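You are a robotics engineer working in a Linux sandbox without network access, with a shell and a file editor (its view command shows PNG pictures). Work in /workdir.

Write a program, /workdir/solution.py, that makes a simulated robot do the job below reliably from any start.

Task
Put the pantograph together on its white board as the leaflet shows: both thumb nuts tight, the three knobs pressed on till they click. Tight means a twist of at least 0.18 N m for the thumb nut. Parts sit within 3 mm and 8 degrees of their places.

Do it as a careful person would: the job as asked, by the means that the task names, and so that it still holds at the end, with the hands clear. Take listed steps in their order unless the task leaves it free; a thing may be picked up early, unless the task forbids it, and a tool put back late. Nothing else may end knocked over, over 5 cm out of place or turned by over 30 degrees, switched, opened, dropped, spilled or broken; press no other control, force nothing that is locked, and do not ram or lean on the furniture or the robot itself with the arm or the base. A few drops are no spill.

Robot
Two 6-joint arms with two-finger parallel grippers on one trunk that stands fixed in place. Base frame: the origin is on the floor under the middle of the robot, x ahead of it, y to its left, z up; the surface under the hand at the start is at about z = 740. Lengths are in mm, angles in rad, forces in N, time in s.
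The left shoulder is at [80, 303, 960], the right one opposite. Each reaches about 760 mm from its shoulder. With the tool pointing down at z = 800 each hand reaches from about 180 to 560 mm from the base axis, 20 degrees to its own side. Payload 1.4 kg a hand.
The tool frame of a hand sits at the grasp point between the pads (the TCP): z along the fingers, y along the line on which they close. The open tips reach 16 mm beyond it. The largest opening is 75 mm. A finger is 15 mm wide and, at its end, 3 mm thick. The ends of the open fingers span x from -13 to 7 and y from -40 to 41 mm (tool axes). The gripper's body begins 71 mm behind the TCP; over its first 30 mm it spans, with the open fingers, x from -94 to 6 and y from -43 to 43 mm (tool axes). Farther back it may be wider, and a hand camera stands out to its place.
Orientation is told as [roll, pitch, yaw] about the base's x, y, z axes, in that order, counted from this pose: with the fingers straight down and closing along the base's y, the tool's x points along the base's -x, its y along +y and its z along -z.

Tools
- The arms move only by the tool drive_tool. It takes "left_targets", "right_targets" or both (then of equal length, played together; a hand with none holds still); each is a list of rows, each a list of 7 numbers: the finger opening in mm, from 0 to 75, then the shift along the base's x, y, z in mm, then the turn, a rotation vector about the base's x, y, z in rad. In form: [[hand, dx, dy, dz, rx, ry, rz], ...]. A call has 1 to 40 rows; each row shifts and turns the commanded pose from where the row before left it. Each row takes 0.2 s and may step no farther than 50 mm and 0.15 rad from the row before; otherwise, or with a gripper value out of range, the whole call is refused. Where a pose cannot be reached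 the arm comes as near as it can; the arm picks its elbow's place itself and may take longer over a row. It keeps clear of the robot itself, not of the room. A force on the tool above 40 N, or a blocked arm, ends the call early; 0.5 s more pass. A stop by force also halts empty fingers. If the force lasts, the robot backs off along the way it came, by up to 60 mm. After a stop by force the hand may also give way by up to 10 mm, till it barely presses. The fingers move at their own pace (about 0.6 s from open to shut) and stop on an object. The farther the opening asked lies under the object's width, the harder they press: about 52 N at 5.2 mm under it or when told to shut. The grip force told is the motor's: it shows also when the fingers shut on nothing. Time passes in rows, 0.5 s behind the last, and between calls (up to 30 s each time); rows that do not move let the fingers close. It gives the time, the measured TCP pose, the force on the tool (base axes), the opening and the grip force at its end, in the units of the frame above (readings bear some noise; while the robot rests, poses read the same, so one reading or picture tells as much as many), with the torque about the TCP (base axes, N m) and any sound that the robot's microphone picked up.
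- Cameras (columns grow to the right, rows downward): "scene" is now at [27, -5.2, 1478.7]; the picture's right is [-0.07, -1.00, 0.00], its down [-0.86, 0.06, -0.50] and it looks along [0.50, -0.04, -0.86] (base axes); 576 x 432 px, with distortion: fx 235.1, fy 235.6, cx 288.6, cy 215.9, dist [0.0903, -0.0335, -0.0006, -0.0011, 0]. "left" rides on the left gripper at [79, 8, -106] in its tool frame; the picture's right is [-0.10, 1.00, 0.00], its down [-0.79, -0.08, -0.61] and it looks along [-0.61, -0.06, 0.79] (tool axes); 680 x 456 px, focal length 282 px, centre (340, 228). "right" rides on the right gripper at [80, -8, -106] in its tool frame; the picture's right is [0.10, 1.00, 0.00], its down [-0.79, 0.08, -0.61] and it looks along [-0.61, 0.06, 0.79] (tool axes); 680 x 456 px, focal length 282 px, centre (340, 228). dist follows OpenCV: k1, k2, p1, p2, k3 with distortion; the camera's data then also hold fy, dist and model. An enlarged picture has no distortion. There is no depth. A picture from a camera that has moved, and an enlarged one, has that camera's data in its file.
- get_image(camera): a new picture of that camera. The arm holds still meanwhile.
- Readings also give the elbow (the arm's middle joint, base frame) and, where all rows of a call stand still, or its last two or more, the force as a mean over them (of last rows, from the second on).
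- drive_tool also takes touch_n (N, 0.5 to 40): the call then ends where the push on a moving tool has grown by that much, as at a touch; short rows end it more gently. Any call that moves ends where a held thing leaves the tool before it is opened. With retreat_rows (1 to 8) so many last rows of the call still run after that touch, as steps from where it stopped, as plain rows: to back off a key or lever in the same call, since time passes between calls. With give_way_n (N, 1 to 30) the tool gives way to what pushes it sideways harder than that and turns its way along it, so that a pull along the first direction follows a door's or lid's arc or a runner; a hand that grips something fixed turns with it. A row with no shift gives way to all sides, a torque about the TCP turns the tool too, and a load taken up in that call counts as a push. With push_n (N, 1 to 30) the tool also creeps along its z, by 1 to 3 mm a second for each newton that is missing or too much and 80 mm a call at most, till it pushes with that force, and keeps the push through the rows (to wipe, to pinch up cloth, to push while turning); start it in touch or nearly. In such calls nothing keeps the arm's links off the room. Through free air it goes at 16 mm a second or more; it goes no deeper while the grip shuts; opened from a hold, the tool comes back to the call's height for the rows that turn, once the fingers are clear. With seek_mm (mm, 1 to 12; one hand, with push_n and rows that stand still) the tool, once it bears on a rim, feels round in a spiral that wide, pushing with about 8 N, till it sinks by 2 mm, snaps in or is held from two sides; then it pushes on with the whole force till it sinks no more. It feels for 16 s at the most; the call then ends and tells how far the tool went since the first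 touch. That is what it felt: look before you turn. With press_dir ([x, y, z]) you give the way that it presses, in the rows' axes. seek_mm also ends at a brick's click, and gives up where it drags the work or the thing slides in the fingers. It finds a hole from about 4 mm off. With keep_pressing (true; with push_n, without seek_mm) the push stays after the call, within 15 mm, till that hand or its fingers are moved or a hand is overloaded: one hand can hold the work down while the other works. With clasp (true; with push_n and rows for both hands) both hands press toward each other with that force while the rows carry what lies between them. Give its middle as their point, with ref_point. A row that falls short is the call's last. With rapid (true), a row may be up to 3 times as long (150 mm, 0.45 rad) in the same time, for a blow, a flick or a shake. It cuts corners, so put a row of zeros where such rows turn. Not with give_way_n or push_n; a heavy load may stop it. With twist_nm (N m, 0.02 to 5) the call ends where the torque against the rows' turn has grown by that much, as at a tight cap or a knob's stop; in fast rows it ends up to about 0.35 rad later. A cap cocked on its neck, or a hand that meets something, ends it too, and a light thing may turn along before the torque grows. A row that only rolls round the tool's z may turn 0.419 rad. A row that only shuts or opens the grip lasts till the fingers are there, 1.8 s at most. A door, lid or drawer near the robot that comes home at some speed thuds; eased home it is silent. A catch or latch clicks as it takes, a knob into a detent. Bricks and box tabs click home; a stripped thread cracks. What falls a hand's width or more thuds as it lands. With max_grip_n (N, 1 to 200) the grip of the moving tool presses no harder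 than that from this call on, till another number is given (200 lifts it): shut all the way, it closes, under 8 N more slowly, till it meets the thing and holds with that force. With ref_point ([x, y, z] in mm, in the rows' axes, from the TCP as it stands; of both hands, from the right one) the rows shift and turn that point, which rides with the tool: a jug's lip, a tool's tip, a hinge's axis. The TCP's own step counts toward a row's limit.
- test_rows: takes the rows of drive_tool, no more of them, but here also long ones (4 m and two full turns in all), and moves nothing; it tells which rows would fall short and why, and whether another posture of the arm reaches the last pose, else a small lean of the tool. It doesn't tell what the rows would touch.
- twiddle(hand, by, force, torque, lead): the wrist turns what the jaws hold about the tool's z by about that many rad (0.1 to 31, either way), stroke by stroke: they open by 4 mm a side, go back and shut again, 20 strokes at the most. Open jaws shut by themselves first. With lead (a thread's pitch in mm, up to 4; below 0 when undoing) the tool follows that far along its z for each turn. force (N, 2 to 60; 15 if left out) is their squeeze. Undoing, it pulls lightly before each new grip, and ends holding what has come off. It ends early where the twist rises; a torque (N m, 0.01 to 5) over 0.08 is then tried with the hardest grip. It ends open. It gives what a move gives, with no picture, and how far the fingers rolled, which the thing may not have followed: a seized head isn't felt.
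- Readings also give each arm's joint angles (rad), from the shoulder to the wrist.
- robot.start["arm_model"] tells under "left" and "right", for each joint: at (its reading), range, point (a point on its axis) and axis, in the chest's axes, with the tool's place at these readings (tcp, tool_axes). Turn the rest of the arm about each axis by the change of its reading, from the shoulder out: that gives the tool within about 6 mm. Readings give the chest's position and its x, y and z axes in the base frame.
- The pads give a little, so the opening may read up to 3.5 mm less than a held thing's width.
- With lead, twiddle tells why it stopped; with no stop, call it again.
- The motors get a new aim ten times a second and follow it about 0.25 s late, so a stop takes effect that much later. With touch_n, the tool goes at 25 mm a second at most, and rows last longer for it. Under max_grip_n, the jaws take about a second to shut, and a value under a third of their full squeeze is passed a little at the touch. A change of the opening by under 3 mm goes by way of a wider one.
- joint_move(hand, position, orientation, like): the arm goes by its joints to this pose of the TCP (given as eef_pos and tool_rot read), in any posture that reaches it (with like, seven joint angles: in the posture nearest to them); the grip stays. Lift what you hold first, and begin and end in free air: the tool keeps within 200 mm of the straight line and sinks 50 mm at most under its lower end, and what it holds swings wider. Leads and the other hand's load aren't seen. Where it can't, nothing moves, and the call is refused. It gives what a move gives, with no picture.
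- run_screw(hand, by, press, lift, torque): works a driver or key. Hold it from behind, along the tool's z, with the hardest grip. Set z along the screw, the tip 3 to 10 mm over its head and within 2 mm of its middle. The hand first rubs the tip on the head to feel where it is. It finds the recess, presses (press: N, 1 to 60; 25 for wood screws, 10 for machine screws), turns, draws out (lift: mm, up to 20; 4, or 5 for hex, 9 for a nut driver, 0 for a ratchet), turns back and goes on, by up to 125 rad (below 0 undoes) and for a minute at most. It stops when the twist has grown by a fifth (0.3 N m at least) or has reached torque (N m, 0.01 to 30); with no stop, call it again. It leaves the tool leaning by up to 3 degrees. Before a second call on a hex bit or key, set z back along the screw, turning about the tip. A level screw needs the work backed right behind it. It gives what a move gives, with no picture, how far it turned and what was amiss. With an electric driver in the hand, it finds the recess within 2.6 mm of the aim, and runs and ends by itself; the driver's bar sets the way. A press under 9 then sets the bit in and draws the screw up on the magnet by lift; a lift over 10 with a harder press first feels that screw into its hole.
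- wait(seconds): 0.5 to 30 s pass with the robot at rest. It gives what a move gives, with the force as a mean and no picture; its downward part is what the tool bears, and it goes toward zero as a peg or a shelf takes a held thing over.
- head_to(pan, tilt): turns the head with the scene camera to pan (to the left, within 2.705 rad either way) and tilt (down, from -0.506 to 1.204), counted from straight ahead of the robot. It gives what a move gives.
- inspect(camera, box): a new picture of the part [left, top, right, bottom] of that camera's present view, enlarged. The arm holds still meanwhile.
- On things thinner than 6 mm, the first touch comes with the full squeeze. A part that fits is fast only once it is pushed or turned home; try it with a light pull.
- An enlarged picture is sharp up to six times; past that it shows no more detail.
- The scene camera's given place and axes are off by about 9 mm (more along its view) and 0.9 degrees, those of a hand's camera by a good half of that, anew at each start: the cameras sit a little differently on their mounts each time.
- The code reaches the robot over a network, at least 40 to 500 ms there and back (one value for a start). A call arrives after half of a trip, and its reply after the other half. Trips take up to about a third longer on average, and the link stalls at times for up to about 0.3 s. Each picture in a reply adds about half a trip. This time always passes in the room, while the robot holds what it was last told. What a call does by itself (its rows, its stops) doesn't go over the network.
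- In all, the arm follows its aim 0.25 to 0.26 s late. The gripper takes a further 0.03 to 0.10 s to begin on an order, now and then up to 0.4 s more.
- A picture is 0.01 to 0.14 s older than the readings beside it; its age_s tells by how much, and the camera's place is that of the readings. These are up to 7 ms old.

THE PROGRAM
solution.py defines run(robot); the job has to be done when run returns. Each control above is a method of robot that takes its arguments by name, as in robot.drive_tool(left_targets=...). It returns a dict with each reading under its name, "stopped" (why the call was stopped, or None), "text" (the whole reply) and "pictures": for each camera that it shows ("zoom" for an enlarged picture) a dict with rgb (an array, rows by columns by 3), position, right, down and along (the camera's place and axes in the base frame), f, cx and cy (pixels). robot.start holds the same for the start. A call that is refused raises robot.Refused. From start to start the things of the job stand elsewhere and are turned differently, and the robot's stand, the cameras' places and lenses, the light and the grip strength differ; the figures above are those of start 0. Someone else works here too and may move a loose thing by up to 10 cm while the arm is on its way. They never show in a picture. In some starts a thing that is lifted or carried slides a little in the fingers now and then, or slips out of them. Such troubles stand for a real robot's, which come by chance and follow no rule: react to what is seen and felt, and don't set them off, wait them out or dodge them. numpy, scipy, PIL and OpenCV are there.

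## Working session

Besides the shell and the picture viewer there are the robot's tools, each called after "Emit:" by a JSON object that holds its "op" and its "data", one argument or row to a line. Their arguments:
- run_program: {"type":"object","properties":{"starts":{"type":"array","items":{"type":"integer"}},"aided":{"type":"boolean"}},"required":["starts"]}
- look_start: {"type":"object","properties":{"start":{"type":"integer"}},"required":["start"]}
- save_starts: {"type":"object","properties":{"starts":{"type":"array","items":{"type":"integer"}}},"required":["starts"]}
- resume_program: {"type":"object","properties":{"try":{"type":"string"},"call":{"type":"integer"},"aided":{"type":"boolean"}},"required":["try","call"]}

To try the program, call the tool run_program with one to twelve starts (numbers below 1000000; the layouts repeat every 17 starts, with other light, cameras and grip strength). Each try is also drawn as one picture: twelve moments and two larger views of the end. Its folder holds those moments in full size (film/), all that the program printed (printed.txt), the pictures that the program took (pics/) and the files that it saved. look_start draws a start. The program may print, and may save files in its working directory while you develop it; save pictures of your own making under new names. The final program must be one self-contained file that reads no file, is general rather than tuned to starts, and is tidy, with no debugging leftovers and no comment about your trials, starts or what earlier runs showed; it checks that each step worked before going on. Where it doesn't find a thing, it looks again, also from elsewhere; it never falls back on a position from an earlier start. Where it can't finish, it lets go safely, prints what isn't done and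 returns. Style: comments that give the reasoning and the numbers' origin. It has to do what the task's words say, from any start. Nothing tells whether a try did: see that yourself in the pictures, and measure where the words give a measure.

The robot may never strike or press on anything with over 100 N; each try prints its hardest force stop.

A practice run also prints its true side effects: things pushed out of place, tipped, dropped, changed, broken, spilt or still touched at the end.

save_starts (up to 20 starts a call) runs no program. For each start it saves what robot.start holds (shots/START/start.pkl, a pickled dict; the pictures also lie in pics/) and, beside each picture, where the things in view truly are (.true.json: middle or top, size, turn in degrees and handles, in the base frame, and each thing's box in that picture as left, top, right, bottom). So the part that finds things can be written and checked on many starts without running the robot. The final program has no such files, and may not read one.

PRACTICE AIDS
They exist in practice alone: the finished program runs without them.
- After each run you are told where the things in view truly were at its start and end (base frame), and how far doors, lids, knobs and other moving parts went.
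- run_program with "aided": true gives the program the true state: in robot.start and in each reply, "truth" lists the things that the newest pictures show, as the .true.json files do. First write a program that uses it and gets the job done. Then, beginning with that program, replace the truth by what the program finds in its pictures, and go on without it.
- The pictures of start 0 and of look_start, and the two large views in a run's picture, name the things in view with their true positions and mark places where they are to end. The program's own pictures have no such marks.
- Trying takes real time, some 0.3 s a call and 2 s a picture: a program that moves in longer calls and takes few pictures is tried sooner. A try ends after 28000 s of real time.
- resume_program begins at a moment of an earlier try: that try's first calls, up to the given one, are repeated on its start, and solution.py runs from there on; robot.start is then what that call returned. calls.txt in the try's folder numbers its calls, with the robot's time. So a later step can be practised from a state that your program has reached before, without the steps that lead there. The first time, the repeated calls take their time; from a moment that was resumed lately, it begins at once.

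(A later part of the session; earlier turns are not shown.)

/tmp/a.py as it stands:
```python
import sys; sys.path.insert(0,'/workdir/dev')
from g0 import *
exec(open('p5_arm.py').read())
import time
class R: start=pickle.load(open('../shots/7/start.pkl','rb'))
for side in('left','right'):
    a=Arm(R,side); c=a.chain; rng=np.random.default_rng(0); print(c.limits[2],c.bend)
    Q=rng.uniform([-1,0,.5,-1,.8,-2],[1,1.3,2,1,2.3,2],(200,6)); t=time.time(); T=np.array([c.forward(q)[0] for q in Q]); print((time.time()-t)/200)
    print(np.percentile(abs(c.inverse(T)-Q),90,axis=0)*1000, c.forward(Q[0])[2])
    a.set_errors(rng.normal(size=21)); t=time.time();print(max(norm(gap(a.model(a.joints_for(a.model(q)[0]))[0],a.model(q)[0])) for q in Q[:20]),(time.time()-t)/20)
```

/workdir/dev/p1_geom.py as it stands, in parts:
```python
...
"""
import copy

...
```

```bash
cd /workdir/dev; cat p8_plan.py p9_job.py
```

```text
# ---------------------------------------------------------------------------------------------
# Choosing hands and grasps
# ---------------------------------------------------------------------------------------------

# For each kind: its width where it is held, the height of the fingertips above its bottom, and
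# in how many turns about its axis it looks the same (36 stands for round).
HOLD = {"pivot foot": (8, 24, 4), "threaded foot": (8, 24, 4), "long bar": (20, 1, 2), "short bar": (20, 1, 2),
        "thumb nut": (27, 3.5, 36), "pivot knob": (20, 4, 36), "anchor knob": (27, 4, 36),
        "lead holder": (16, 42, 36), "ring weight": (26, 1.5, 36)}
GAPE = 16.0             # the fingers open this much wider than the thing
EASY_LEAN = 0.22        # the wrist is then right above the fingertips, and a push does not bend it
DETOUR = 1.2            # the cost of setting a thing down on the way, in the units of Planner.costs


def gripper_points(width):
    """Points a few mm apart on the fingers, the palm and the camera, in the tool's frame."""
    points = [(x, side * (width / 2 + t), z) for z in np.arange(16, -60, -4.0) for side in (-1, 1)
              for x in np.linspace(6, -6 - 0.87 * (16 - z), 4 + int(16 - z) // 8)
              for t in (0, np.interp(-z, [-16, 18, 63], [2, 9, 30]))]
    points += [(x, y, -59) for x in np.linspace(-95, 9, 12) for y in np.linspace(-56, 56, 13)]
    points += [(x, y, z) for x, z in [(67, -115), (79, -106), (91, -97), (99, -107), (106, -117)] for y in range(-25, 26, 10)]
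    return np.array(points)


def grasps(kind):
    """Poses of the tool in the thing's frame, as an array [grasp, equal turn], and their leans."""
    _, tips, turns = HOLD[kind]
    yaws = np.radians(np.arange(0, 90, 10)) if turns == 4 else [0]
    # A long bar is held just behind its middle hole, which the camera then sees.
    shift = {"long bar": 26, "short bar": -8}.get(kind, 0)
    options = [(lean, yaw) for lean in EASY_LEAN + 0.075 * np.arange(-3, 10) for yaw in yaws]
    poses = [tool_at([shift, 0, tips + 6 * np.cos(lean) + 5 * abs(np.sin(lean))], yaw, lean) @ pose([1, 0, -PINCH])
             for lean, yaw in options]
    equal = [upright([0, 0, 0], 2 * np.pi * k / turns) for k in range(turns)]
    return np.array(equal)[None] @ np.array(poses)[:, None], np.array(options)[:, 0]


class Planner:
    """Rates the grasps of one thing among the others."""
    CELL, CORNER, CELLS = 2.0, np.array([-500, -800]), (550, 800)
    TIGHT = {2: np.inf, 4: 1.2, 7: 0.5, 11: 0.25}           # the cost of coming nearer than so many mm

    def __init__(self, thing, things):
        self.thing = thing
        self.grasps, self.leans = grasps(thing.kind)
        self.points = gripper_points(HOLD[thing.kind][0] + GAPE)
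        self.others = [(other.solids, other.T) for other in things if other is not thing]
        # All moves near things are straight up or down, so a map of heights tells what is free.
        heights = np.full(self.CELLS, TABLE, np.float32)
        pieces = [apply(T, solid.points) for solids, T in self.others + [(BOARD, np.eye(4))] for solid in solids]
        for points in sorted(pieces, key=lambda points: points[:, 2].max()):
            cv2.fillConvexPoly(heights, cv2.convexHull(np.int32(self.cells(points))[::-1].T.copy()), points[:, 2].max())
        self.widened = {r: cv2.dilate(heights, cv2.getStructuringElement(cv2.MORPH_ELLIPSE, (r | 1, r | 1)))
                        for r in self.TIGHT}

    def cells(self, points):
        cells = ((points[..., :2] - self.CORNER) / self.CELL).round().astype(int).clip(0, np.array(self.CELLS) - 1)
        return cells[..., 0], cells[..., 1]

    def crowding(self, points):
        """The cost of the nearest approach of each set of points to the other things."""
        cells = self.cells(points)
        return sum(np.where((points[..., 2] < self.widened[r][cells] - 1).any(-1), cost, 0) for r, cost in self.TIGHT.items())

    def costs(self, hand, T):
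        """For each grasp and equal turn, how awkward it is for the hand with the thing at T."""
        tools = T @ self.grasps
        q = hand.roughly(tools)
        able = np.minimum(hand.chain.margin(q), hand.margin(raised(tools, 45))) > 0.02
        able &= (abs(q[..., 5]) < 1.9) & (tools[..., 2, 2] < -0.5)
        cost = 2.5 * np.maximum(1 - q[..., 2], 0) + 0.1 * q[..., 5] ** 2 + 0.5 * (q[..., 4] - np.pi / 2) ** 2
        cost[~able] = np.inf
        for index in zip(*np.nonzero(able)):
            cost[index] += self.crowding(apply(tools[index], self.points))
        eyes = (tools[able] @ hand.mount)[:, :3, 3]
        cost[able] += 1.5 * hidden(eyes, apply(T, self.thing.middle + [0, 0, 5]), self.others)
        return cost

    def leg(self, hand, starts, ends, strain):
        """The best grasp for both ends of a carry: its cost, the hand, the grasp as at each end."""
        total = starts.min(1) + ends.min(1) + strain * abs(self.leans - EASY_LEAN)
        best = total.argmin()
        return total[best], hand, self.grasps[best, starts[best].argmin()], self.grasps[best, ends[best].argmin()]

    def plan(self, hands, target, stops, strain):
        """The next carry toward target: hand, grasp to take it with, grasp to leave it with, and where.

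        That is the target itself, or else one of the stops, from which it goes on with another grasp
        or hand. strain is the cost of leaning at the target, for each rad.
        """
        starts = {hand: self.costs(hand, self.thing.T) for hand in hands}
        ends = {hand: self.costs(hand, target) for hand in hands}
        first = operator.itemgetter(0)
        plans = [(*self.leg(hand, starts[hand], ends[hand], strain), target) for hand in hands]
        least = (min(self.leg(hand, starts[hand], np.zeros((1, 1)) * self.leans[:, None], 1)[0] for hand in hands)
                 + min(self.leg(hand, ends[hand], np.zeros((1, 1)) * self.leans[:, None], strain)[0] for hand in hands))
        for stop in stops if min(plans, key=first)[0] > least + DETOUR else []:
            if self.crowding(apply(stop, self.thing.points)) == 0:
                there = {hand: self.costs(hand, stop) for hand in hands}
                to = min((self.leg(hand, starts[hand], there[hand], 1) for hand in hands), key=first)
                on = min((self.leg(hand, there[hand], ends[hand], strain) for hand in hands), key=first)
                plans.append((to[0] + on[0] + DETOUR, *to[1:], stop))
        cost, *plan = min(plans, key=first)
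        if cost == np.inf:
            raise Trouble(f"no hand can get at the {self.thing.kind}")
        return plan


# ---------------------------------------------------------------------------------------------
# The job
# ---------------------------------------------------------------------------------------------

class Job:
    def __init__(self, robot):
        self.robot, self.things, self.on = robot, [], {}
        self.hands = [Hand(robot, side, self.things) for side in ("left", "right")]

    def sight(self, hand, thing, doubt):
        """Look at a loose thing. A small miss is put down to the arm, which is less sure than the survey."""
        view = hand.view()
        turn = 0 if HOLD[thing.kind][2] == 36 else 0.02 * doubt if "foot" in thing.kind else 0.005 * doubt
        fit = Fit(hand.close_up(view, thing, thing.T, 3 * doubt), thing.solids, thing.T, [doubt, doubt, 0.6 * doubt, 0.004, 0.004, turn], hand.bodies(thing))
        say('sight',thing.kind,round(fit.support,2),fit.count,mm(gap(thing.T,fit.T)),fit.doubt[:3])
        if fit.support < 0.55:
            raise Trouble(f"the {thing.kind} is not where it was")
        offset = thing.T[:3, 3] - fit.T[:3, 3]
        hand.drift += offset
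        thing.T = moved(thing.T, np.r_[np.zeros(5), gap(thing.T, fit.T)[5]])

    def pick(self, hand, thing, grasp):
        width, tips, _ = HOLD[thing.kind]
        hand.opening = width + GAPE
        hand.travel(hand.lenient(hand.aloft(thing.T @ grasp @ pose([0, 0, -40]))))
        self.sight(hand, thing, 6)
        clear = thing.points[:, 2].max() - tips + 12
        hand.shift(hand.joints_for(raised(thing.T @ grasp, clear)), 1.5)
        self.sight(hand, thing, 2)
        goal = thing.T @ grasp
        if norm(gap(hand.T, goal)[:2]) > 2.5:
            hand.shift(hand.joints_for(raised(goal, clear)), 1.5)
        left=hand.lower(goal)
        say('at grasp',mm(gap(hand.T,goal)))
        hand.grip(0)
        say('width',hand.width,hand.reading('finger_force'))
        if not width - 5 < hand.width < width + 2:
            raise Trouble(f"the fingers closed to {hand.width} mm on the {thing.kind}")
        hand.held, hand.in_hand = thing, inv(hand.T) @ thing.T
        hand.in_hand[1, 3] = 0
        hand.rise(45 if thing.kind == "lead holder" else 20)

    def measure(self, hand, doubt):
        thing, view = hand.held, hand.view()
        ok=hand.fix(view)
        T = hand.T @ hand.in_hand
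        spread = spread_about(T, hand.T @ pose([0, 0, PINCH]), doubt * np.array([1, 0.4, 1, 0.01, 0.02, 0.005]))
        if "foot" in thing.kind:
            spread = np.c_[spread, np.r_[0, 0, 0, T[:3, 2] * 0.05 * doubt]]
        fit = Fit(hand.close_up(view, thing, T, 6), thing.solids, T, spread, hand.bodies(thing))
        say('measure',ok,round(fit.support,2),fit.count,mm(gap(hand.in_hand,inv(hand.T)@fit.T)),mm(fit.doubt),hand.width)
        if fit.support < 0.5:
            raise Trouble(f"the {thing.kind} is not seen in the fingers")
        hand.in_hand = inv(hand.T) @ fit.T

    def tool_for(self, hand, target, grasp):
        """The pose of the tool that brings what it holds to target, turned as near to the grasp as may be."""
        turns = HOLD[hand.held.kind][2]
        off = yaw_of(grasp @ hand.in_hand)
        return target @ upright([0, 0, 0], off - (0 if turns == 36 else wrap(off, 2 * np.pi / turns))) @ inv(hand.in_hand)

    def put(self, hand, target, grasp, entry, enough=2.0):
        """entry: the height above the target at which the thing meets its pin or hole."""
        hand.travel(hand.model(hand.hover(raised(self.tool_for(hand, target, grasp), entry), 14))[0])
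        for attempt in range(6):
            self.measure(hand, 1.5)
            goal = self.tool_for(hand, target, grasp)
            hand.shift(hand.hover(raised(goal, entry), 11), 0.7)
            hand.fix(hand.view())
            say('aside',mm(hand.aside(hand.hover(raised(goal, entry), 11))))
            if norm(hand.aside(hand.hover(raised(goal, entry), 11))[:2]) > 0.9:
                hand.shift(hand.hover(raised(goal, entry), 11), 0.7)
            depth = min(entry, 5)
            left = hand.lower(raised(goal, entry - depth), entry=depth)
            say('entered',mm(gap(hand.T,raised(goal,entry))),hand.reading('wrist_force'))
            left = hand.lower(goal, force=3, shake=0.3)
            say('down',mm(gap(hand.T,goal)),hand.reading('wrist_force'))
            if left < enough:
                return goal
            hand.rise(entry - left + 14)
        raise Trouble(f"the {hand.held.kind} does not go into its place")

    def release(self, hand):
        thing = hand.held
        thing.T, hand.held = hand.T @ hand.in_hand, None
        hand.relax()
        hand.grip(HOLD[thing.kind][0] + GAPE)
        hand.rise(30)

    def check(self, hand, thing, target):
        view = hand.view()
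        hand.fix(view)
        fit = Fit(hand.close_up(view, thing, target, 8), thing.solids, target, [1.5, 1.5, 2, 0.02, 0.02, 0.03], hand.bodies(thing) + [(BOARD, np.eye(4))])
        say('check',thing.kind,round(fit.support,2),fit.count,mm(gap(target,fit.T)),mm(fit.doubt))
        thing.T = target

    def fetch(self, kind, target, entry, strain=1.0, enough=2.0):
        thing = min((t for t in self.things if t.kind == kind and not t.placed), key=lambda t: norm(t.centre - target[:3, 3]))
        stops = [upright([x, y, 0]) for x, y in [(6, 0), (-100, -75), (-100, 70), (-50, -160)]]
        if "bar" in kind:
            stops = [upright([6 - 0.77 * s, 0.64 * s, LOWER_TOP], yaw_of(target)) for s in (0, 13, 26)]
        while True:
            hand, first, last, place = Planner(thing, self.things).plan(self.hands, target, stops, strain)
            say('PLAN',kind,hand.side,thing.T[:3,3],place[:3,3],round(np.arccos(-first[2,2]),2),hand.roughly(thing.T@first)[[2,5]],hand.roughly(place@last)[[2,5]])
            for other in self.hands:
                if other is not hand:
                    other.park()
            self.pick(hand, thing, first)
            if place is target:
                return hand, thing, self.put(hand, target, last, entry, enough)
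            hand.travel(raised(self.tool_for(hand, place, last), 14))
            self.measure(hand, 1.5)
            hand.shift(hand.joints_for(raised(self.tool_for(hand, place, last), 11)))
            hand.lower(raised(self.tool_for(hand, place, last), -1))
            self.release(hand)
            self.check(hand, thing, place)
            stops = []

    def lay(self, kind, target, entry):
        hand, thing, _ = self.fetch(kind, target, entry)
        self.release(hand)
        self.check(hand, thing, target)
        thing.placed = True

    def foot(self, kind, joint):
        self.lay(kind, upright([*JOINT[joint], 0]), 5.6)

    def bar(self, kind, a, b, z):
        way = JOINT[b] - JOINT[a]
        self.lay(kind, upright([*(JOINT[a] + way / 2), z], np.arctan2(way[1], way[0])), 49.5 - z)
```

```bash
cd /workdir/dev; cat e7.py harness.py g0.py u.py a.py
```

```text
def save(job,i):
    st=dict(i=i,n=NCALL[0],things=[(t.kind,t.T,t.placed) for t in job.things],hands=[{k:v for k,v in h.__dict__.items() if k not in('robot','things','chain','held')} for h in job.hands],chains=[h.chain.__dict__ for h in job.hands],view=job.head.view.__dict__,start=job.start0)
    pickle.dump(st,open(f'state{i}.pkl','wb')); say('STATE',i)
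def restore(robot,f):
    st=pickle.load(open(f,'rb')); robot.start=st['start']; job=Job(robot); job.start0=st['start']; NCALL[0]=st['n']
    for k,T,p in st['things']: job.things.append(Thing(k,T)); job.things[-1].placed=p
    for h,d in zip(job.hands,st['hands']): h.__dict__.update(d)
    job.head=Head.__new__(Head); job.head.robot=robot; job.head.view=Picture.__new__(Picture); job.head.view.__dict__.update(st['view'])
    return job,st['i']
def begin(robot):
    job=Job(robot); job.start0=robot.start
    for h in job.hands: h.told_base=pose([-400,0,-754]); h.set_errors(h.errors); h.park()
    head=job.head=Head(robot); b=inv(head.base)[:3,3]; bc=np.r_[47+50*round((b[0]-47)/50),40+50*round((b[1]-40)/50),754]; say(b,bc)
    tiles=[head.enlarge((x,y),(x+260,y+370)) for x in(-280,-70,140) for y in(-650,-340,-30,280)]
    tiles+=[head.enlarge((-300,150),(300,700)),enlarge(robot,'scene',head.view,around((135,-260),(400,260),(-14,270)))]
    keep(what='tiles',pics=[_pic(p) for p in tiles],base=head.base,bc=bc)
    F=max((Fit(tiles[-1:],SHEET,upright([x,0,TABLE],y),[15,20,0,0,0,.08]) for x in(195,235) for y in(-.15,0,.15)),key=lambda f:f.support); say('leaflet',F.support,F.T[:3,3],yaw_of(F.T))
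    job.things.append(Thing('leaflet',F.T))
    for t in robot.start['truth']:
        if t['name'] in HOLD:
            job.things.append(Thing(t['name'],upright(np.r_[t['centre'][:2],t['foot_top_z'][0]]-bc,np.radians(t['yaw']))))
            if t['name']=='lead holder': job.things.append(Thing('holder block',raised(job.things[-1].T,-6)))
    for h in job.hands:
        h.told_base=head.base; h.set_errors(h.errors); h.calibrate(); say(h.side,len(h.sightings),h.errors)
        if h.side=='left': h.park()
    return job,0
def run(robot):
    job,i0=restore(robot,RESUME) if RESUME else begin(robot)
    steps=[(job.foot,'pivot foot','far'),(job.foot,'threaded foot','left'),(job.foot,'threaded foot','right'),(job.foot,'pivot foot','near'),
     (job.bar,'long bar','anchor','far',20),(job.bar,'short bar','near','right',20),(job.bar,'short bar','near','left',29),(job.bar,'long bar','lead','far',29)]
    for i,(f,*a) in list(enumerate(steps))[i0:]:
        save(job,i); f(*a)
    save(job,len(steps))
RESUME=None


# ---- development harness ----
import pickle, time, sys, traceback
np.set_printoptions(precision=1, suppress=True, linewidth=200)
LOG = []; _f = []; NCALL = [0]; NOW = [0]; PICNO = {}; TRUTH = [None]
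def say(*a):
    if not _f: _f.append(open('log.txt', 'w'))
    print(f'[{NCALL[0]} {NOW[0]:.0f}s]', *a, file=_f[0], flush=True)
def keep(**k):
    with open('log.pkl', 'ab') as f: pickle.dump(dict(n=NCALL[0], **k), f)
class Spy:
    def __init__(s, robot): s._r = robot; s.start = robot.start; s.Refused = robot.Refused; keep(what='start', start={k: v for k, v in robot.start.items()})
    def __getattr__(s, name):
        f = getattr(s._r, name)
        def g(**k):
            r = f(**k); NCALL[0] += 1; NOW[0] = r.get('t', NOW[0])
            for c, p in (r.get('pictures') or {}).items(): p['no'] = (NCALL[0], c); cv2.imwrite(f'p{NCALL[0]:04d}.png', np.ascontiguousarray(p['rgb'][..., ::-1]))
            if r.get('truth'): TRUTH[0] = r['truth']
            keep(what='call', name=name, args=k, r={a: ({c: {x: y for x, y in p.items() if x != 'rgb'} for c, p in v.items()} if a == 'pictures' else v) for a, v in r.items()})
            if r.get('stopped'): say('STOP', r['stopped'])
            if r.get('sound') or 'sound' in r.get('text', ''): say('SOUND', [l for l in r['text'].split('\n') if 'sound' in l])
            return r
        return g
_pi = Picture.__init__
def _p(s, data, camera): _pi(s, data, camera); s.no = data.get('no')
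Picture.__init__ = _p
def _name(solids):
    for k, v in list(SHAPE.items()) + [('BOARD', BOARD), ('PALM', PALM), (-1, FINGERS[-1]), (1, FINGERS[1])]:
        if v is solids: return k
def _pic(p): return dict(no=p.no, f=p.f, centre=p.centre, camera=p.camera.copy())
_fi = Fit.__init__
def _ff(s, pictures, solids, guess, spread, others=()):
    _fi(s, pictures, solids, guess, spread, others)
    keep(what='fit', kind=_name(solids), pics=[_pic(p) for p in pictures], guess=guess, spread=spread, others=[(_name(a), T) for a, T in others], T=s.T, support=s.support, count=s.count, doubt=s.doubt, by=sys._getframe(1).f_code.co_name)
Fit.__init__ = _ff
def mm(t): return np.asarray(t) * [1, 1, 1, 1e3, 1e3, 1e3]
_le = Arm.learn
def _l(s, seen, cov):
    a = gap(s.T, seen); _le(s, seen, cov); keep(what='learn', side=s.side, q=s.q, seen=seen, cov=cov, miss=a, local=s.local, errors=s.errors, base=s.told_base, mount=s.mount)
Arm.learn = _l
_run = run
def run(robot):
    t = time.time(); c = time.process_time()
    try: _run(Spy(robot))
    except Exception: say(traceback.format_exc()); print(traceback.format_exc()[-300:])
    say('real', time.time() - t, 'cpu', time.process_time() - c)
import pickle,glob,sys,os
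os.environ['OMP_NUM_THREADS']='1'
for f in sorted(glob.glob('/workdir/dev/p[0-9a-f]_*.py')): exec(compile(open(f).read(),f,'exec'))
from u import mont
from PIL import Image
np.set_printoptions(precision=1,suppress=True,linewidth=220)
def mm(t): return np.asarray(t)*[1,1,1,1e3,1e3,1e3]
def rundir(n,st=None): return glob.glob(f'/workdir/runs/{n:03d}_*'+('' if st is None else f'start{st}'))[0]
def load(d):
    out=[]
    with open(d+'/log.pkl','rb') as f:
        try:
            while 1: out.append(pickle.load(f)); out[-1]['dir']=d
        except Exception: pass
    return out
def getpic(d,m):
    p=Picture(dict(rgb=np.array(Image.open((glob.glob(f"{d}/p{m['no'][0]:04d}.png")+[f"{d}/pics/{m['no'][0]:03d}_{m['no'][1]}.png"])[0]).convert('RGB')),f=m['f'],cx=m['centre'][0]+.5,cy=m['centre'][1]+.5),m['camera']); return p
def named(k): return {**SHAPE,'BOARD':BOARD,'PALM':PALM,**FINGERS}[k]
def refit(e,**kw):
    a=dict(pictures=[getpic(e['dir'],m) for m in e['pics']],solids=named(e['kind']),guess=e['guess'],spread=e['spread'],others=[(named(k),T) for k,T in e['others'] if k is not None]); a.update(kw)
    return Fit(**a)
def draw(fit,k=0,gam=.7):
    e=fit.edges[k]; im=(255*(e.picture.rgb/255)**gam).astype(np.uint8); o=sum(len(x.points) for x in fit.edges[:k])
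    for u,g in zip(e.linear(fit.T)[0],fit.found[o:]): cv2.circle(im,tuple(int(v*16) for v in u),16,(0,255,0) if g else (255,0,255),-1,cv2.LINE_AA,4)
    return im
def show(es,cols=4,sc=.55,out='/tmp/m1.png',k=0):
    ims=[];ns=[]
    for e in es:
        F=refit(e); ims.append(draw(F,min(k,len(F.edges)-1)) if F.support else getpic(e['dir'],e['pics'][0]).rgb); ns.append(f"{e['dir'].split('start')[-1]}:{e['n']} {e['by']} {e['kind']} {F.support:.2f}")
    mont(ims,cols,out,sc,ns)
def shape_fit(build,g0,sd,views,iters=5,reaches=(14,9,5,3,3,3,3,3)):
    g0=np.array(g0,float);sd=np.array(sd,float);g=g0.copy();fits=[None]*len(views)
    for it in range(iters):
        H=np.eye(len(g));b=-(g-g0)/sd; cache={}
        for vi,(pics,guess,spread,others,*ex) in enumerate(views):
            key=tuple(ex)
            if key not in cache: cache[key]=(build(g,*ex),[build(g+np.eye(len(g))[k]*.02,*ex) for k in range(len(g))])
            S,Sd=cache[key]
            if fits[vi] is None: F=fits[vi]=Fit(pics,S,guess,spread,others)
            F=fits[vi]; F.edges=[Edges(p,S,F.T,others) for p in pics]; F.count=0; F.finely()
            reach=reaches[it]
            off,wo,G=(np.concatenate(c) for c in zip(*(e.search(F.T,reach) for e in F.edges)))
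            P=np.vstack([e.points for e in F.edges]);N=np.vstack([e.normals for e in F.edges])
            sup=lambda S:np.array([(N@s.points.T).max(1)-(N*P).sum(1) for s in S])
            s0=sup(S); own=(abs(s0)+np.array([np.maximum((P@s.faces[:,:3].T+s.faces[:,3]).max(1),0) for s in S])).argmin(0); r=np.arange(len(P))
            k=norm(G[:,:3],axis=1)
            B=np.array([(sup(x)-s0)[own,r]/.02 for x in Sd]).T*k[:,None]*sd; A=G@F.spread
            w=wo/(1+(off/(reach/4))**2)/.7**2
            Haa=A.T@(A*w[:,None])+np.eye(A.shape[1]); Hba=B.T@(A*w[:,None]); K=Hba@inv(Haa)
            H+=B.T@(B*w[:,None])-K@Hba.T; b+=B.T@(w*off)-K@(A.T@(w*off)-F.x)
        if it<iters-1: g+=np.linalg.solve(H,b)*sd
    return g,np.sqrt(np.diag(inv(H)))*sd,fits
import numpy as np,cv2
from PIL import Image
def mont(ims,cols,out='/tmp/m.png',sc=1,names=None):
    ims=[cv2.resize(np.ascontiguousarray(i),None,fx=sc,fy=sc,interpolation=cv2.INTER_AREA if sc<1 else cv2.INTER_CUBIC) for i in ims]
    h=max(i.shape[0] for i in ims);w=max(i.shape[1] for i in ims)
    M=np.zeros((h*((len(ims)+cols-1)//cols),w*cols,3),np.uint8)
    for k,i in enumerate(ims):
        if names: cv2.putText(i,str(names[k]),(3,14),0,.5,(255,255,0),1)
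        M[k//cols*h:k//cols*h+i.shape[0],k%cols*w:k%cols*w+i.shape[1]]=i
    Image.fromarray(M).save(out)
from g0 import *
import time
L=load(rundir(8))
class R: start=L[0]['start']
job=Job(R); bc=np.array([497,40,754.])
for h in job.hands: h.told_base=pose(-bc); h.set_errors(h.errors)
for t in R.start['truth']:
    if t['name'] in HOLD: job.things.append(Thing(t['name'],upright(np.r_[t['centre'][:2],t['foot_top_z'][0]]-bc,np.radians(t['yaw']))))
job.things.append(Thing('leaflet',upright([215,0,-14],-.15)))
for t in job.things[:-1]:
    t0=time.time()
    try:
        h,a,b,p=Planner(t,job.things).plan(job.hands,upright([*JOINT['left'],20],-.69*('bar' in t.kind)),[upright([x, y, 0]) for x, y in [(6, 0), (-100, -75), (-100, 70), (-50, -160)]],1)
        print(t.kind,h.side,p[:3,3],round(np.arccos(-a[2,2]),2),h.roughly(t.T@a),h.roughly(p@b),round(time.time()-t0,2))
    except Trouble as e: print(e)
```

```bash
cd /workdir/dev; sed -i 's/^import copy$/import copy\nimport operator/' p1_geom.py; python3 a.py; cat p[1-9]_*.py e7.py harness.py > ../solution.py
```

```text
threaded foot left [ 6.4 77.8 20. ] 0.6 [1.1 1.  1.1 0.4 1.7 0.2] [ 0.4  0.6  1.8  0.1  1.5 -0.1] 0.07
threaded foot right [ 6.4 77.8 20. ] 0.67 [ 0.2  0.6  2.1 -0.2  1.6  0. ] [0.8 1.  1.1 0.4 1.6 0.1] 0.06
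pivot foot right [ 6.4 77.8 20. ] 0.67 [-0.1  0.4  2.4 -0.3  1.7  0.1] [ 0.7  1.   1.1  0.4  1.5 -0.1] 0.06
pivot foot right [ 6.4 77.8 20. ] 0.67 [-0.5  0.2  2.7 -0.4  1.4 -0.2] [0.8 1.  1.  0.4 1.7 0.2] 0.06
long bar left [ 6.4 77.8 20. ] 0.22 [-0.1  0.8  1.6  0.6  1.6  0. ] [ 0.4  1.   1.   0.9  1.5 -0.3] 0.02
short bar left [ 6.4 77.8 20. ] 0.22 [-0.2  0.7  1.8  0.5  1.5 -0.1] [ 0.4  0.9  1.3  0.7  1.5 -0.3] 0.02
long bar left [ 6.4 77.8 20. ] 0.22 [-0.3  0.8  1.5  0.6  1.5 -0.2] [ 0.4  1.   1.   0.9  1.5 -0.3] 0.02
short bar left [ 6.4 77.8 20. ] 0.22 [-0.4  0.8  1.6  0.6  1.5 -0.4] [ 0.4  0.9  1.3  0.7  1.5 -0.3] 0.02
lead holder right [ 6.4 77.8 20. ] 0.67 [-0.1  0.6  1.9 -0.   1.6  0.1] [0.8 1.  1.  0.4 1.6 0.1] 0.06
ring weight right [ 6.4 77.8 20. ] 0.67 [ 0.1  0.7  2.  -0.2  1.5 -0. ] [0.8 1.1 1.1 0.3 1.6 0.1] 0.06
thumb nut right [ 6.4 77.8 20. ] 0.67 [-0.4  0.4  2.5 -0.4  1.4 -0.2] [0.8 1.1 1.1 0.3 1.6 0.1] 0.06
thumb nut right [ 6.4 77.8 20. ] 0.67 [ 0.   1.1  1.1  0.3  1.6 -0. ] [0.8 1.1 1.1 0.3 1.6 0.1] 0.05
pivot knob left [ 6.4 77.8 20. ] 0.82 [ 0.5  1.4  0.7  0.3  1.5 -0.1] [ 0.4  0.6  2.1 -0.4  1.6  0. ] 0.05
pivot knob right [ 6.4 77.8 20. ] 0.67 [ 0.   0.6  2.2 -0.3  1.6  0. ] [0.8 1.1 1.1 0.3 1.6 0.1] 0.06
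anchor knob left [ 6.4 77.8 20. ] 0.67 [ 0.9  1.1  1.1  0.2  1.5 -0.1] [ 0.4  0.6  1.9 -0.1  1.6  0. ] 0.07
```

View /workdir/start0/pics/000_scene.png

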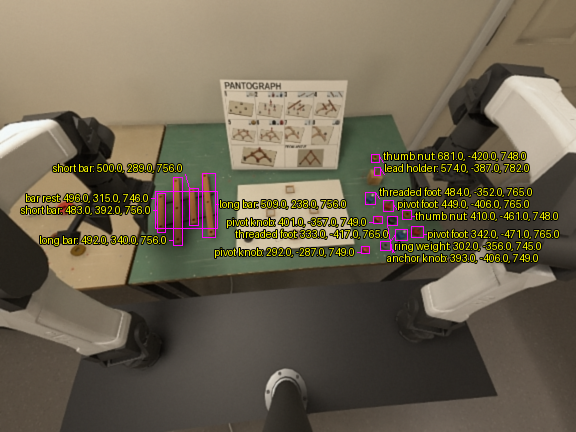

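Emit:
{"op": "run_program", "data": {
  "starts": [0,1,12,14],
  "aided": true
}}

```text
start 0: the program ran to its end; ended at 676 s after 355 calls; force stops 0; side effects: none; picture: runs/011_start0/film.png
truly, at the start (base frame, mm): threaded foot middle [333.0, -417.0, 765.0], turned -76.0 degrees; threaded foot middle [484.0, -352.0, 765.0], turned 39.0 degrees; pivot foot middle [342.0, -471.0, 765.0], turned 64.0 degrees; pivot foot middle [449.0, -406.0, 765.0], turned 64.0 degrees; long bar middle [509.0, 238.0, 756.0], turned 10.0 degrees; short bar middle [500.0, 289.0, 756.0], turned 10.0 degrees; long bar middle [492.0, 340.0, 756.0], turned 10.0 degrees; short bar middle [483.0, 392.0, 756.0], turned 10.0 degrees; lead holder middle [574.0, -387.0, 782.0], turned -99.0 degrees; ring weight middle [302.0, -356.0, 745.0], turned 57.0 degrees; thumb nut middle [681.0, -420.0, 748.0], turned 154.0 degrees; thumb nut middle [410.0, -461.0, 748.0], turned 54.0 degrees; pivot knob middle [292.0, -287.0, 749.0], turned -11.0 degrees; pivot knob middle [401.0, -357.0, 749.0], turned 10.0 degrees; anchor knob middle [393.0, -406.0, 749.0], turned -72.0 degrees; bar rest middle [496.0, 315.0, 746.0], turned -80.0 degrees
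truly, at the end (base frame, mm): threaded foot middle [453.0, -137.0, 779.0], turned 0.0 degrees; threaded foot middle [453.0, 17.0, 779.0], turned 90.0 degrees; pivot foot middle [359.0, -60.0, 779.0], turned -180.0 degrees; pivot foot middle [547.0, -60.0, 779.0], turned 90.0 degrees; long bar middle [453.0, 18.0, 779.0], turned -40.0 degrees; short bar middle [406.0, -99.0, 778.0], turned -40.0 degrees; long bar middle [453.0, -137.0, 787.0], turned -141.0 degrees; short bar middle [407.0, -22.0, 788.0], turned 39.0 degrees; ring weight middle [302.0, -356.0, 745.0], turned 57.0 degrees; thumb nut middle [410.0, -461.0, 748.0], turned 54.0 degrees; pivot knob middle [292.0, -287.0, 749.0], turned -11.0 degrees; pivot knob middle [401.0, -357.0, 749.0], turned 10.0 degrees; anchor knob middle [393.0, -406.0, 749.0], turned -72.0 degrees; pantograph board middle [447.0, -60.0, 767.0], turned -90.0 degrees; brass collar middle [367.0, 620.0, 744.0], turned 63.0 degrees; pantograph leaflet middle [751.0, -55.0, 873.0], turned -94.0 degrees

start 1: the program ran to its end; ended at 830 s after 364 calls; force stops 0; side effects: none; picture: runs/011_start1/film.png
truly, at the start (base frame, mm): threaded foot middle [352.0, -210.0, 765.0], turned -108.0 degrees; threaded foot middle [501.0, -216.0, 765.0], turned 59.0 degrees; pivot foot middle [441.0, -345.0, 765.0], turned 116.0 degrees; pivot foot middle [344.0, -423.0, 765.0], turned -42.0 degrees; long bar middle [468.0, 325.0, 756.0], turned 4.0 degrees; short bar middle [465.0, 376.0, 756.0], turned 4.0 degrees; long bar middle [461.0, 428.0, 756.0], turned 4.0 degrees; short bar middle [458.0, 480.0, 756.0], turned 4.0 degrees; lead holder middle [534.0, -350.0, 782.0], turned -120.0 degrees;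 ring weight middle [532.0, -273.0, 745.0], turned 85.0 degrees; thumb nut middle [391.0, -421.0, 748.0], turned -76.0 degrees; thumb nut middle [675.0, -288.0, 748.0], turned -118.0 degrees; pivot knob middle [666.0, -1.0, 749.0], turned 150.0 degrees; pivot knob middle [481.0, -287.0, 749.0], turned -30.0 degrees; anchor knob middle [422.0, -190.0, 749.0], turned -108.0 degrees; bar rest middle [463.0, 402.0, 746.0], turned -86.0 degrees
truly, at the end (base frame, mm): threaded foot middle [503.0, -38.0, 779.0], turned -90.0 degrees; threaded foot middle [503.0, 117.0, 779.0], turned 90.0 degrees; pivot foot middle [597.0, 40.0, 779.0], turned 180.0 degrees; pivot foot middle [410.0, 39.0, 779.0], turned 0.0 degrees; long bar middle [503.0, 118.0, 779.0], turned -39.0 degrees; short bar middle [457.0, 1.0, 778.0], turned -39.0 degrees; long bar middle [503.0, -38.0, 787.0], turned 39.0 degrees; short bar middle [456.0, 78.0, 788.0], turned 39.0 degrees; ring weight middle [532.0, -273.0, 745.0], turned 85.0 degrees; pivot knob middle [666.0, -1.0, 749.0], turned 150.0 degrees; pivot knob middle [481.0, -287.0, 749.0], turned -30.0 degrees; anchor knob middle [417.0, -273.0, 749.0], turned -102.0 degrees; pantograph board middle [497.0, 40.0, 767.0], turned -90.0 degrees; pantograph leaflet middle [820.0, 29.0, 873.0], turned -98.0 degrees; brass collar middle [417.0, 720.0, 744.0], turned 63.0 degrees; bar rest middle [463.0, 402.0, 746.0], turned -86.0 degrees

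start 12: the program ran to its end; ended at 260 s after 133 calls; force stops 0; side effects: none; picture: runs/011_start12/film.png
truly, at the start (base frame, mm): threaded foot middle [322.0, -232.0, 765.0], turned -176.0 degrees; threaded foot middle [404.0, -215.0, 765.0], turned -87.0 degrees; pivot foot middle [503.0, -212.0, 765.0], turned -124.0 degrees; pivot foot middle [407.0, -259.0, 765.0], turned -105.0 degrees; long bar middle [335.0, 313.0, 756.0], turned -21.0 degrees; short bar middle [354.0, 361.0, 756.0], turned -21.0 degrees; long bar middle [372.0, 410.0, 756.0], turned -21.0 degrees; short bar middle [390.0, 459.0, 756.0], turned -21.0 degrees; lead holder middle [412.0, -351.0, 782.0], turned -120.0 degrees; ring weight middle [422.0, -417.0, 745.0], turned 100.0 degrees; thumb nut middle [227.0, -409.0, 748.0], turned 41.0 degrees; thumb nut middle [348.0, -406.0, 748.0], turned 70.0 degrees; pivot knob middle [281.0, -235.0, 749.0], turned -59.0 degrees; pivot knob middle [204.0, -252.0, 749.0], turned -124.0 degrees; anchor knob middle [242.0, -349.0, 749.0], turned -41.0 degrees; pantograph board middle [347.0, 40.0, 767.0], turned -90.0 degrees
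truly, at the end (base frame, mm): threaded foot middle [351.0, -77.0, 779.0], turned 169.0 degrees; threaded foot middle [353.0, 118.0, 779.0], turned -90.0 degrees; pivot foot middle [447.0, 40.0, 779.0], turned -90.0 degrees; pivot foot middle [407.0, -259.0, 765.0], turned -105.0 degrees; long bar middle [335.0, 313.0, 756.0], turned -21.0 degrees; short bar middle [354.0, 361.0, 756.0], turned -21.0 degrees; long bar middle [372.0, 410.0, 756.0], turned -21.0 degrees; short bar middle [390.0, 459.0, 756.0], turned -21.0 degrees; thumb nut middle [227.0, -409.0, 748.0], turned 41.0 degrees; thumb nut middle [348.0, -406.0, 748.0], turned 70.0 degrees; pivot knob middle [281.0, -235.0, 749.0], turned -59.0 degrees; pivot knob middle [204.0, -252.0, 749.0], turned -124.0 degrees; anchor knob middle [242.0, -349.0, 749.0], turned -41.0 degrees; pantograph board middle [347.0, 40.0, 767.0], turned -90.0 degrees; brass collar middle [267.0, 720.0, 744.0], turned 63.0 degrees; bar rest middle [363.0, 386.0, 746.0], turned -111.0 degrees
~~~~^^^^^^^^^^^^^^^^^^
  File "solution.py", line 675, in settle
    raise Trouble(f"the {self.side} arm met something: {self.reply['stopped']}")
<run_path>.Trouble: the right arm met something: stopped in row 16 (right hand): the held thing left the tool; the commanded pose is now the measured one

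start 14: the program ran to its end; ended at 319 s after 165 calls; force stops 0; side effects: none; picture: runs/011_start14/film.png
truly, at the start (base frame, mm): threaded foot middle [364.0, -477.0, 765.0], turned 25.0 degrees; threaded foot middle [253.0, -502.0, 765.0], turned 130.0 degrees; pivot foot middle [246.0, -316.0, 765.0], turned 107.0 degrees; pivot foot middle [197.0, -448.0, 765.0], turned -5.0 degrees; long bar middle [381.0, 243.0, 756.0], turned 11.0 degrees; short bar middle [371.0, 294.0, 756.0], turned 11.0 degrees; long bar middle [362.0, 345.0, 756.0], turned 11.0 degrees; short bar middle [352.0, 396.0, 756.0], turned 11.0 degrees; lead holder middle [436.0, -419.0, 782.0], turned -84.0 degrees; ring weight middle [553.0, -284.0, 745.0], turned 82.0 degrees; thumb nut middle [199.0, -378.0, 748.0], turned 65.0 degrees; thumb nut middle [508.0, -459.0, 748.0], turned -53.0 degrees; pivot knob middle [511.0, -159.0, 749.0], turned -172.0 degrees; pivot knob middle [313.0, -320.0, 749.0], turned -21.0 degrees; anchor knob middle [476.0, -327.0, 749.0], turned 106.0 degrees; pantograph board middle [347.0, -60.0, 767.0], turned -90.0 degrees
truly, at the end (base frame, mm): threaded foot middle [354.0, 17.0, 779.0], turned 90.0 degrees; threaded foot middle [356.0, -138.0, 779.0], turned -180.0 degrees; pivot foot middle [449.0, -60.0, 779.0], turned 180.0 degrees; pivot foot middle [197.0, -448.0, 765.0], turned -5.0 degrees; long bar middle [381.0, 243.0, 756.0], turned 11.0 degrees; short bar middle [371.0, 294.0, 756.0], turned 11.0 degrees; long bar middle [362.0, 345.0, 756.0], turned 11.0 degrees; short bar middle [352.0, 396.0, 756.0], turned 11.0 degrees; lead holder middle [436.0, -419.0, 782.0], turned -84.0 degrees; ring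 weight middle [553.0, -284.0, 745.0], turned 82.0 degrees; thumb nut middle [199.0, -378.0, 748.0], turned 65.0 degrees; thumb nut middle [508.0, -459.0, 748.0], turned -53.0 degrees; pivot knob middle [511.0, -159.0, 749.0], turned -172.0 degrees; pivot knob middle [313.0, -320.0, 749.0], turned -21.0 degrees; anchor knob middle [476.0, -327.0, 749.0], turned 106.0 degrees; brass collar middle [267.0, 620.0, 744.0], turned 63.0 degrees
^
  File "solution.py", line 1167, in fetch
    self.pick(hand, thing, first)
    ~~~~~~~~~^^^^^^^^^^^^^^^^^^^^
  File "solution.py", line 1097, in pick
    raise Trouble(f"the fingers closed to {hand.width} mm on the {thing.kind}")
<run_path>.Trouble: the fingers closed to 0.0 mm on the pivot foot
```

```bash
cd /workdir/runs; cat 011_start0/log.txt | cut -c1-170; ls 011_start0 | head -20; ls 011_start0 | wc -l; du -sh 011_start0
```

```text
[6 8s] [460. -50. 754.] [447 -60 754]
[20 8s] leaflet 0.5055555555555555 [210.2  10.  -14. ] -0.06721034376036697
[35 62s] left 6 [ 0.2  0.  -0.3  0.7  1.3 -0.5  0.   0.5 -0.  -0.3  0.2  0.   0.9 -0.1 -0.6  1.2  0.6  0.1  1.2  0.2  0.4]
[56 121s] right 6 [ 0.4  0.2 -0.6  1.2 -0.1  0.8  0.  -0.4 -0.2 -0.3  0.   0.   0.9  0.2 -0.4 -0.2 -0.1  0.1  2.   0.1 -0.2]
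[56 121s] STATE 0
[56 121s] PLAN pivot foot right [   2. -346.  -14.] [100.8   0.    0. ] 0.37 [ 2.  -0.2] [1.1 0.1]
[59 129s] sight pivot foot 0.92 452 [ 0.1 -5.   0.3 -5.3  5.   0.8] [0.2 0.  0.3]
[63 137s] sight pivot foot 0.92 450 [-0.5 -0.1  0.1 -7.1  4.2 -1.2] [0.1 0.  0.2]
[68 145s] at grasp [-1.5 -0.8  0.   2.   1.8 -2.4]
[69 146s] width 6.5 52.3
[73 156s] measure True 0.85 336 [  0.2   0.1   0.7  -2.8  22.3 -10.2] [0.1 0.1 0.2 3.8 5.8 4.2] 6.5
[76 163s] aside [-0.8  0.7 -2.  -1.8  1.6  3.2]
[86 184s] entered [-0.3 -0.4  5.8 -1.7  1.   3.4] [-2.   0.  -0.3]
[86 184s] down [-0.3 -0.4  0.2 -1.7  1.   3.4] [-2.   0.  -0.3]
[91 188s] check pivot foot 0.86 316 [  0.3   0.1  -1.3 -18.8  29.8  17.6] [0.3 0.2 0.3 2.8 4.8 7. ]
[91 188s] STATE 1
[91 188s] PLAN threaded foot right [  37. -292.  -14.] [ 6.4 77.8  0. ] 0.22 [1.7 0. ] [ 1.1 -0. ]
[94 195s] sight threaded foot 0.88 452 [ 1.6 -3.  -0.9 -5.9  5.4 -6.6] [0.2 0.  0.3]
[97 200s] sight threaded foot 0.89 452 [-1.2  0.6 -0.1 -6.2  5.2  2.9] [0.1 0.  0.2]
[103 208s] at grasp [ 0.7  0.8  1.4 -2.7 -1.6  5.2]
[104 210s] width 6.5 52.2
[108 219s] measure True 0.97 309 [ 0.2  0.   1.  -0.9 21.9 -4. ] [0.1 0.1 0.2 3.2 3.1 5.2] 6.5
[113 234s] aside [ 0.2 -0.1  0.2 -0.8  0.8 -1.1]
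[118 240s] entered [-1.8 -0.4  5.2 -3.6  1.4  2.6] [0.6 0.6 0.3]
[118 240s] down [-1.8 -0.4 -0.4 -3.6  1.4  2.6] [0.6 0.6 0.3]
[123 244s] check threaded foot 0.92 322 [  0.7   0.8  -1.4 -13.4  13.7  -3.3] [0.2 0.2 0.2 2.6 2.6 7.6]
[123 244s] STATE 2
[123 244s] PLAN threaded foot right [-114. -357.  -14.] [  6.4 -77.8   0. ] 0.22 [2.3 0.2] [ 1.7 -0.3]
[126 252s] sight threaded foot 0.9 452 [ 0.9 -4.8  0.5 -4.2  6.6 -6.2] [0.1 0.1 0.3]
[130 260s] sight threaded foot 0.92 452 [-0.5 -0.4  0.3 -6.6  8.   0.2] [0.1 0.1 0.2]
[135 268s] at grasp [ 0.1 -0.   1.4 -1.3 -0.4  0.7]
[136 269s] width 6.5 51.8
[140 279s] measure True 0.97 317 [ 0.3  0.1  0.5 10.9  9.3 29.2] [0.1 0.1 0.2 3.2 3.1 4.6] 6.5
[142 283s] aside [-0.4 -0.1 -1.1 -0.3  1.6 -1.4]
[147 289s] entered [-0.9  0.5  4.3 -0.5  0.7  2.4] [0.5 0.8 0.4]
[148 290s] down [ 0.3  0.1  2.  -1.5  2.4  1.4] [-1.6 -0.9  1.2]
[153 295s] check threaded foot 0.92 322 [  0.4   0.1  -1.3 -13.2  13.6  -0.6] [0.1 0.2 0.3 2.6 2.5 7.4]
[153 295s] STATE 3
[153 295s] PLAN pivot foot right [-105. -411.  -14.] [-88.   0.   0.] 0.22 [2.2 0.4] [ 1.9 -0.4]
[156 304s] sight pivot foot 0.94 450 [-1.7 -6.3 -0.3 -0.2  5.9  1.3] [0.1 0.1 0.3]
[159 308s] sight pivot foot 0.94 450 [ 0.5 -0.3  1.2 -2.5  6.1 -1.1] [0.1 0.1 0.2]
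[163 314s] at grasp [ 0.6 -0.6 -0.7 -3.4 -2.7 -1.3]
[164 316s] width 6.8 51.7
[169 328s] measure True 0.9 320 [ 0.4  0.1  0.5  0.6 18.8 -4.2] [0.1 0.1 0.2 4.5 2.9 4.5] 6.8
[171 332s] aside [-0.2 -0.1  0.4  2.7 -0.4  0.5]
[175 336s] entered [ 0.2  0.6  4.4 -0.2 -6.2  3. ] [-0.4 -0.2  0.2]
[176 338s] down [ 0.3 -0.9  1.5 -2.  -1.2 -0.5] [-1.6 -0.2 -0.1]
[181 343s] check pivot foot 0.61 316 [  0.2   0.3  -2.6 -20.8   7.3  31.4] [0.2 0.3 0.4 4.6 2.9 9.3]
[181 343s] STATE 4
[181 343s] PLAN long bar left [ 62. 298.  -2.] [ 6.4 77.8 20. ] 0.22 [1.3 0.3] [ 1.1 -0. ]
[185 357s] sight long bar 0.96 393 [-2.5  4.  -3.4 -0.6  4.  -7.9] [0.2 0.  0.4]
[190 368s] sight long bar 0.99 387 [-1.  -0.9 -0.6 -1.4  7.   1.7] [0.2 0.  0.2]
[195 375s] at grasp [ 1.2 -1.2  3.7 -0.3 -2.2 -3.1]
[196 376s] width 19.1 51.8
[200 384s] measure True 0.94 295 [ 0.3 -0.1  0.6 -4.3  8.7 -1.7] [0.1 0.2 0.2 9.3 7.2 0.6] 19.1
[205 398s] aside [-0.1  0.  -0.7  0.1  0.8  4.2]
[211 406s] entered [ 0.3 -1.2  8.6 -1.8 -5.  -2.8] [ 1.5 -1.2 -0.1]
[214 412s] down [ 1.1 -1.3  1.3  1.6 -3.8 -2.4] [-0.5  0.2  0.4]
[219 416s] check long bar 0.88 339 [ 0.2  1.  -0.3 -0.5 -1.6  0.6] [ 0.1  0.2  0.3 13.4 10.   0.6]
[219 416s] STATE 5
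[219 416s] PLAN short bar left [ 53. 349.  -2.] [-40.8 -38.9  20. ] 0.3 [1.8 0.2] [1.1 0.2]
[222 423s] sight short bar 0.97 378 [-1.4  3.9 -2.2 -0.2  3.1 -6.7] [0.2 0.  0.3]
[225 428s] sight short bar 0.99 372 [-0.4 -0.7 -0.9 -1.3  7.   0.4] [0.1 0.  0.2]
[229 433s] at grasp [ 1.2 -0.6 -0.2 -2.  -5.6  2. ]
[230 434s] width 18.7 51.7
[234 444s] measure True 0.88 288 [ 1.   0.1  0.6 -4.1 10.8  0.2] [0.1 0.1 0.2 8.1 6.3 0.7] 18.7
[239 458s] aside [-0.2 -1.4  2.   1.7  1.9 -0.2]
[247 472s] entered [-0.1 -1.4  5.5 -5.5 -4.8  3.4] [0.5 0.1 1.6]
[251 480s] down [ 0.  -0.4 -0.  -4.  -1.9  3. ] [-0.5  2.  -0.6]
[256 485s] check short bar 0.82 304 [ 0.1 -0.6 -0.2 -0.3 -3.9  0.9] [ 0.1  0.2  0.2 13.4 10.   0.8]
[256 485s] STATE 6
[256 485s] PLAN short bar left [ 36. 452.  -2.] [-40.8  38.9  29. ] 0.22 [ 1.7 -0. ] [1.3 1.5]
[259 493s] sight short bar 0.95 364 [-4.8  6.1 -3.8 -0.5  4.9 -5.5] [0.1 0.  0.3]
[262 498s] sight short bar 0.95 371 [ 0.8 -2.2  0.3  3.1 10.5 -2.1] [0.1 0.  0.2]
[265 502s] at grasp [ 0.2 -1.9 -0.4 -0.5 -1.5 -0.1]
[266 503s] width 18.7 52.1
[270 513s] measure True 0.79 288 [ 0.1  0.1  0.8 -6.4 14.9 -1.5] [0.2 0.1 0.2 9.3 8.5 0.8] 18.7
[273 520s] aside [ 0.4  1.  -1.5  0.2  1.2  1.5]
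[281 535s] entered [ 1.2 -1.   8.6 -6.7 -5.   1.5] [ 0.  -0.2  0.2]
[284 540s] down [ 0.3  0.8 -0.2 -0.5  2.7 -0.4] [ 0.3 -0.9  1.4]
[289 545s] check short bar 0.75 311 [ 0.4 -1.  -0.4 -4.  -1.7  1. ] [ 0.2  0.2  0.5 11.7  6.4  0.9]
[289 545s] STATE 7
[289 545s] PLAN long bar left [ 45. 400.  -2.] [-4.   8.3 29. ] 0.15 [1.3 0.1] [ 0.9 -1.6]
[292 552s] sight long bar 0.95 388 [-4.6  5.3 -4.9 -1.   6.2 -6.9] [0.2 0.  0.4]
[295 557s] sight long bar 0.95 392 [-1.  -0.6 -0.4  2.9 13.   0.4] [0.2 0.  0.3]
[298 562s] at grasp [ 1.7 -0.9  0.2  2.4 -5.9 -5.1]
[299 563s] width 18.7 51.9
[304 576s] measure True 0.92 272 [ 0.2 -0.1  1.1 -4.1 12.5 -4. ] [0.2 0.1 0.3 9.6 8.8 0.7] 18.7
[315 590s] check long bar 0.85 393 [ 0.7  0.7  0.2  3.9  8.1 -0.1] [0.2 0.2 0.5 7.8 4.3 0.6]
[315 590s] PLAN long bar right [-4.   8.3 29. ] [  6.4 -77.8  29. ] 0.22 [ 1.3 -0.1] [ 1.5 -0.3]
[319 607s] sight long bar 0.83 406 [ 0.3  0.9 -0.1  1.  -1.7  0.1] [0.1 0.1 0.3]
[324 618s] sight long bar 0.88 387 [ 0.3 -0.7 -0.9  1.2 -1.7 -3.7] [0.1 0.1 0.2]
[328 624s] at grasp [ 3.1 -0.5  2.5  1.9 -5.  -2.9]
[329 625s] width 19.1 52.0
[333 632s] measure True 0.82 307 [ 0.5 -0.2 -0.2 -4.8  1.8 -7.6] [0.2 0.2 0.2 9.2 7.3 0.7] 19.1
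[338 646s] aside [ 0.1  0.9  0.1 -1.7  0.3  0.5]
[348 668s] entered [ 1.2 -0.4  5.3  1.   0.3  1.5] [ 0.6  0.7 -0.6]
[350 672s] down [ 0.7  0.4 -0.3 -1.5 -0.6 -2.2] [0.2 0.6 0.4]
[355 676s] check long bar 0.7 331 [ -0.2   0.1  -0.7  -0.1 -11.4  -2. ] [ 0.2  0.3  0.3 13.2 10.   0.6]
[355 676s] STATE 8
[355 676s] real 764.224319934845 cpu 12.262699676999999
calls.txt
film
film.png
log.pkl
log.txt
p0004.png
p0005.png
p0006.png
p0007.png
p0008.png
p0009.png
p0010.png
p0011.png
p0012.png
p0013.png
p0014.png
p0015.png
p0016.png
p0017.png
p0018.png
129
118M	011_start0
```

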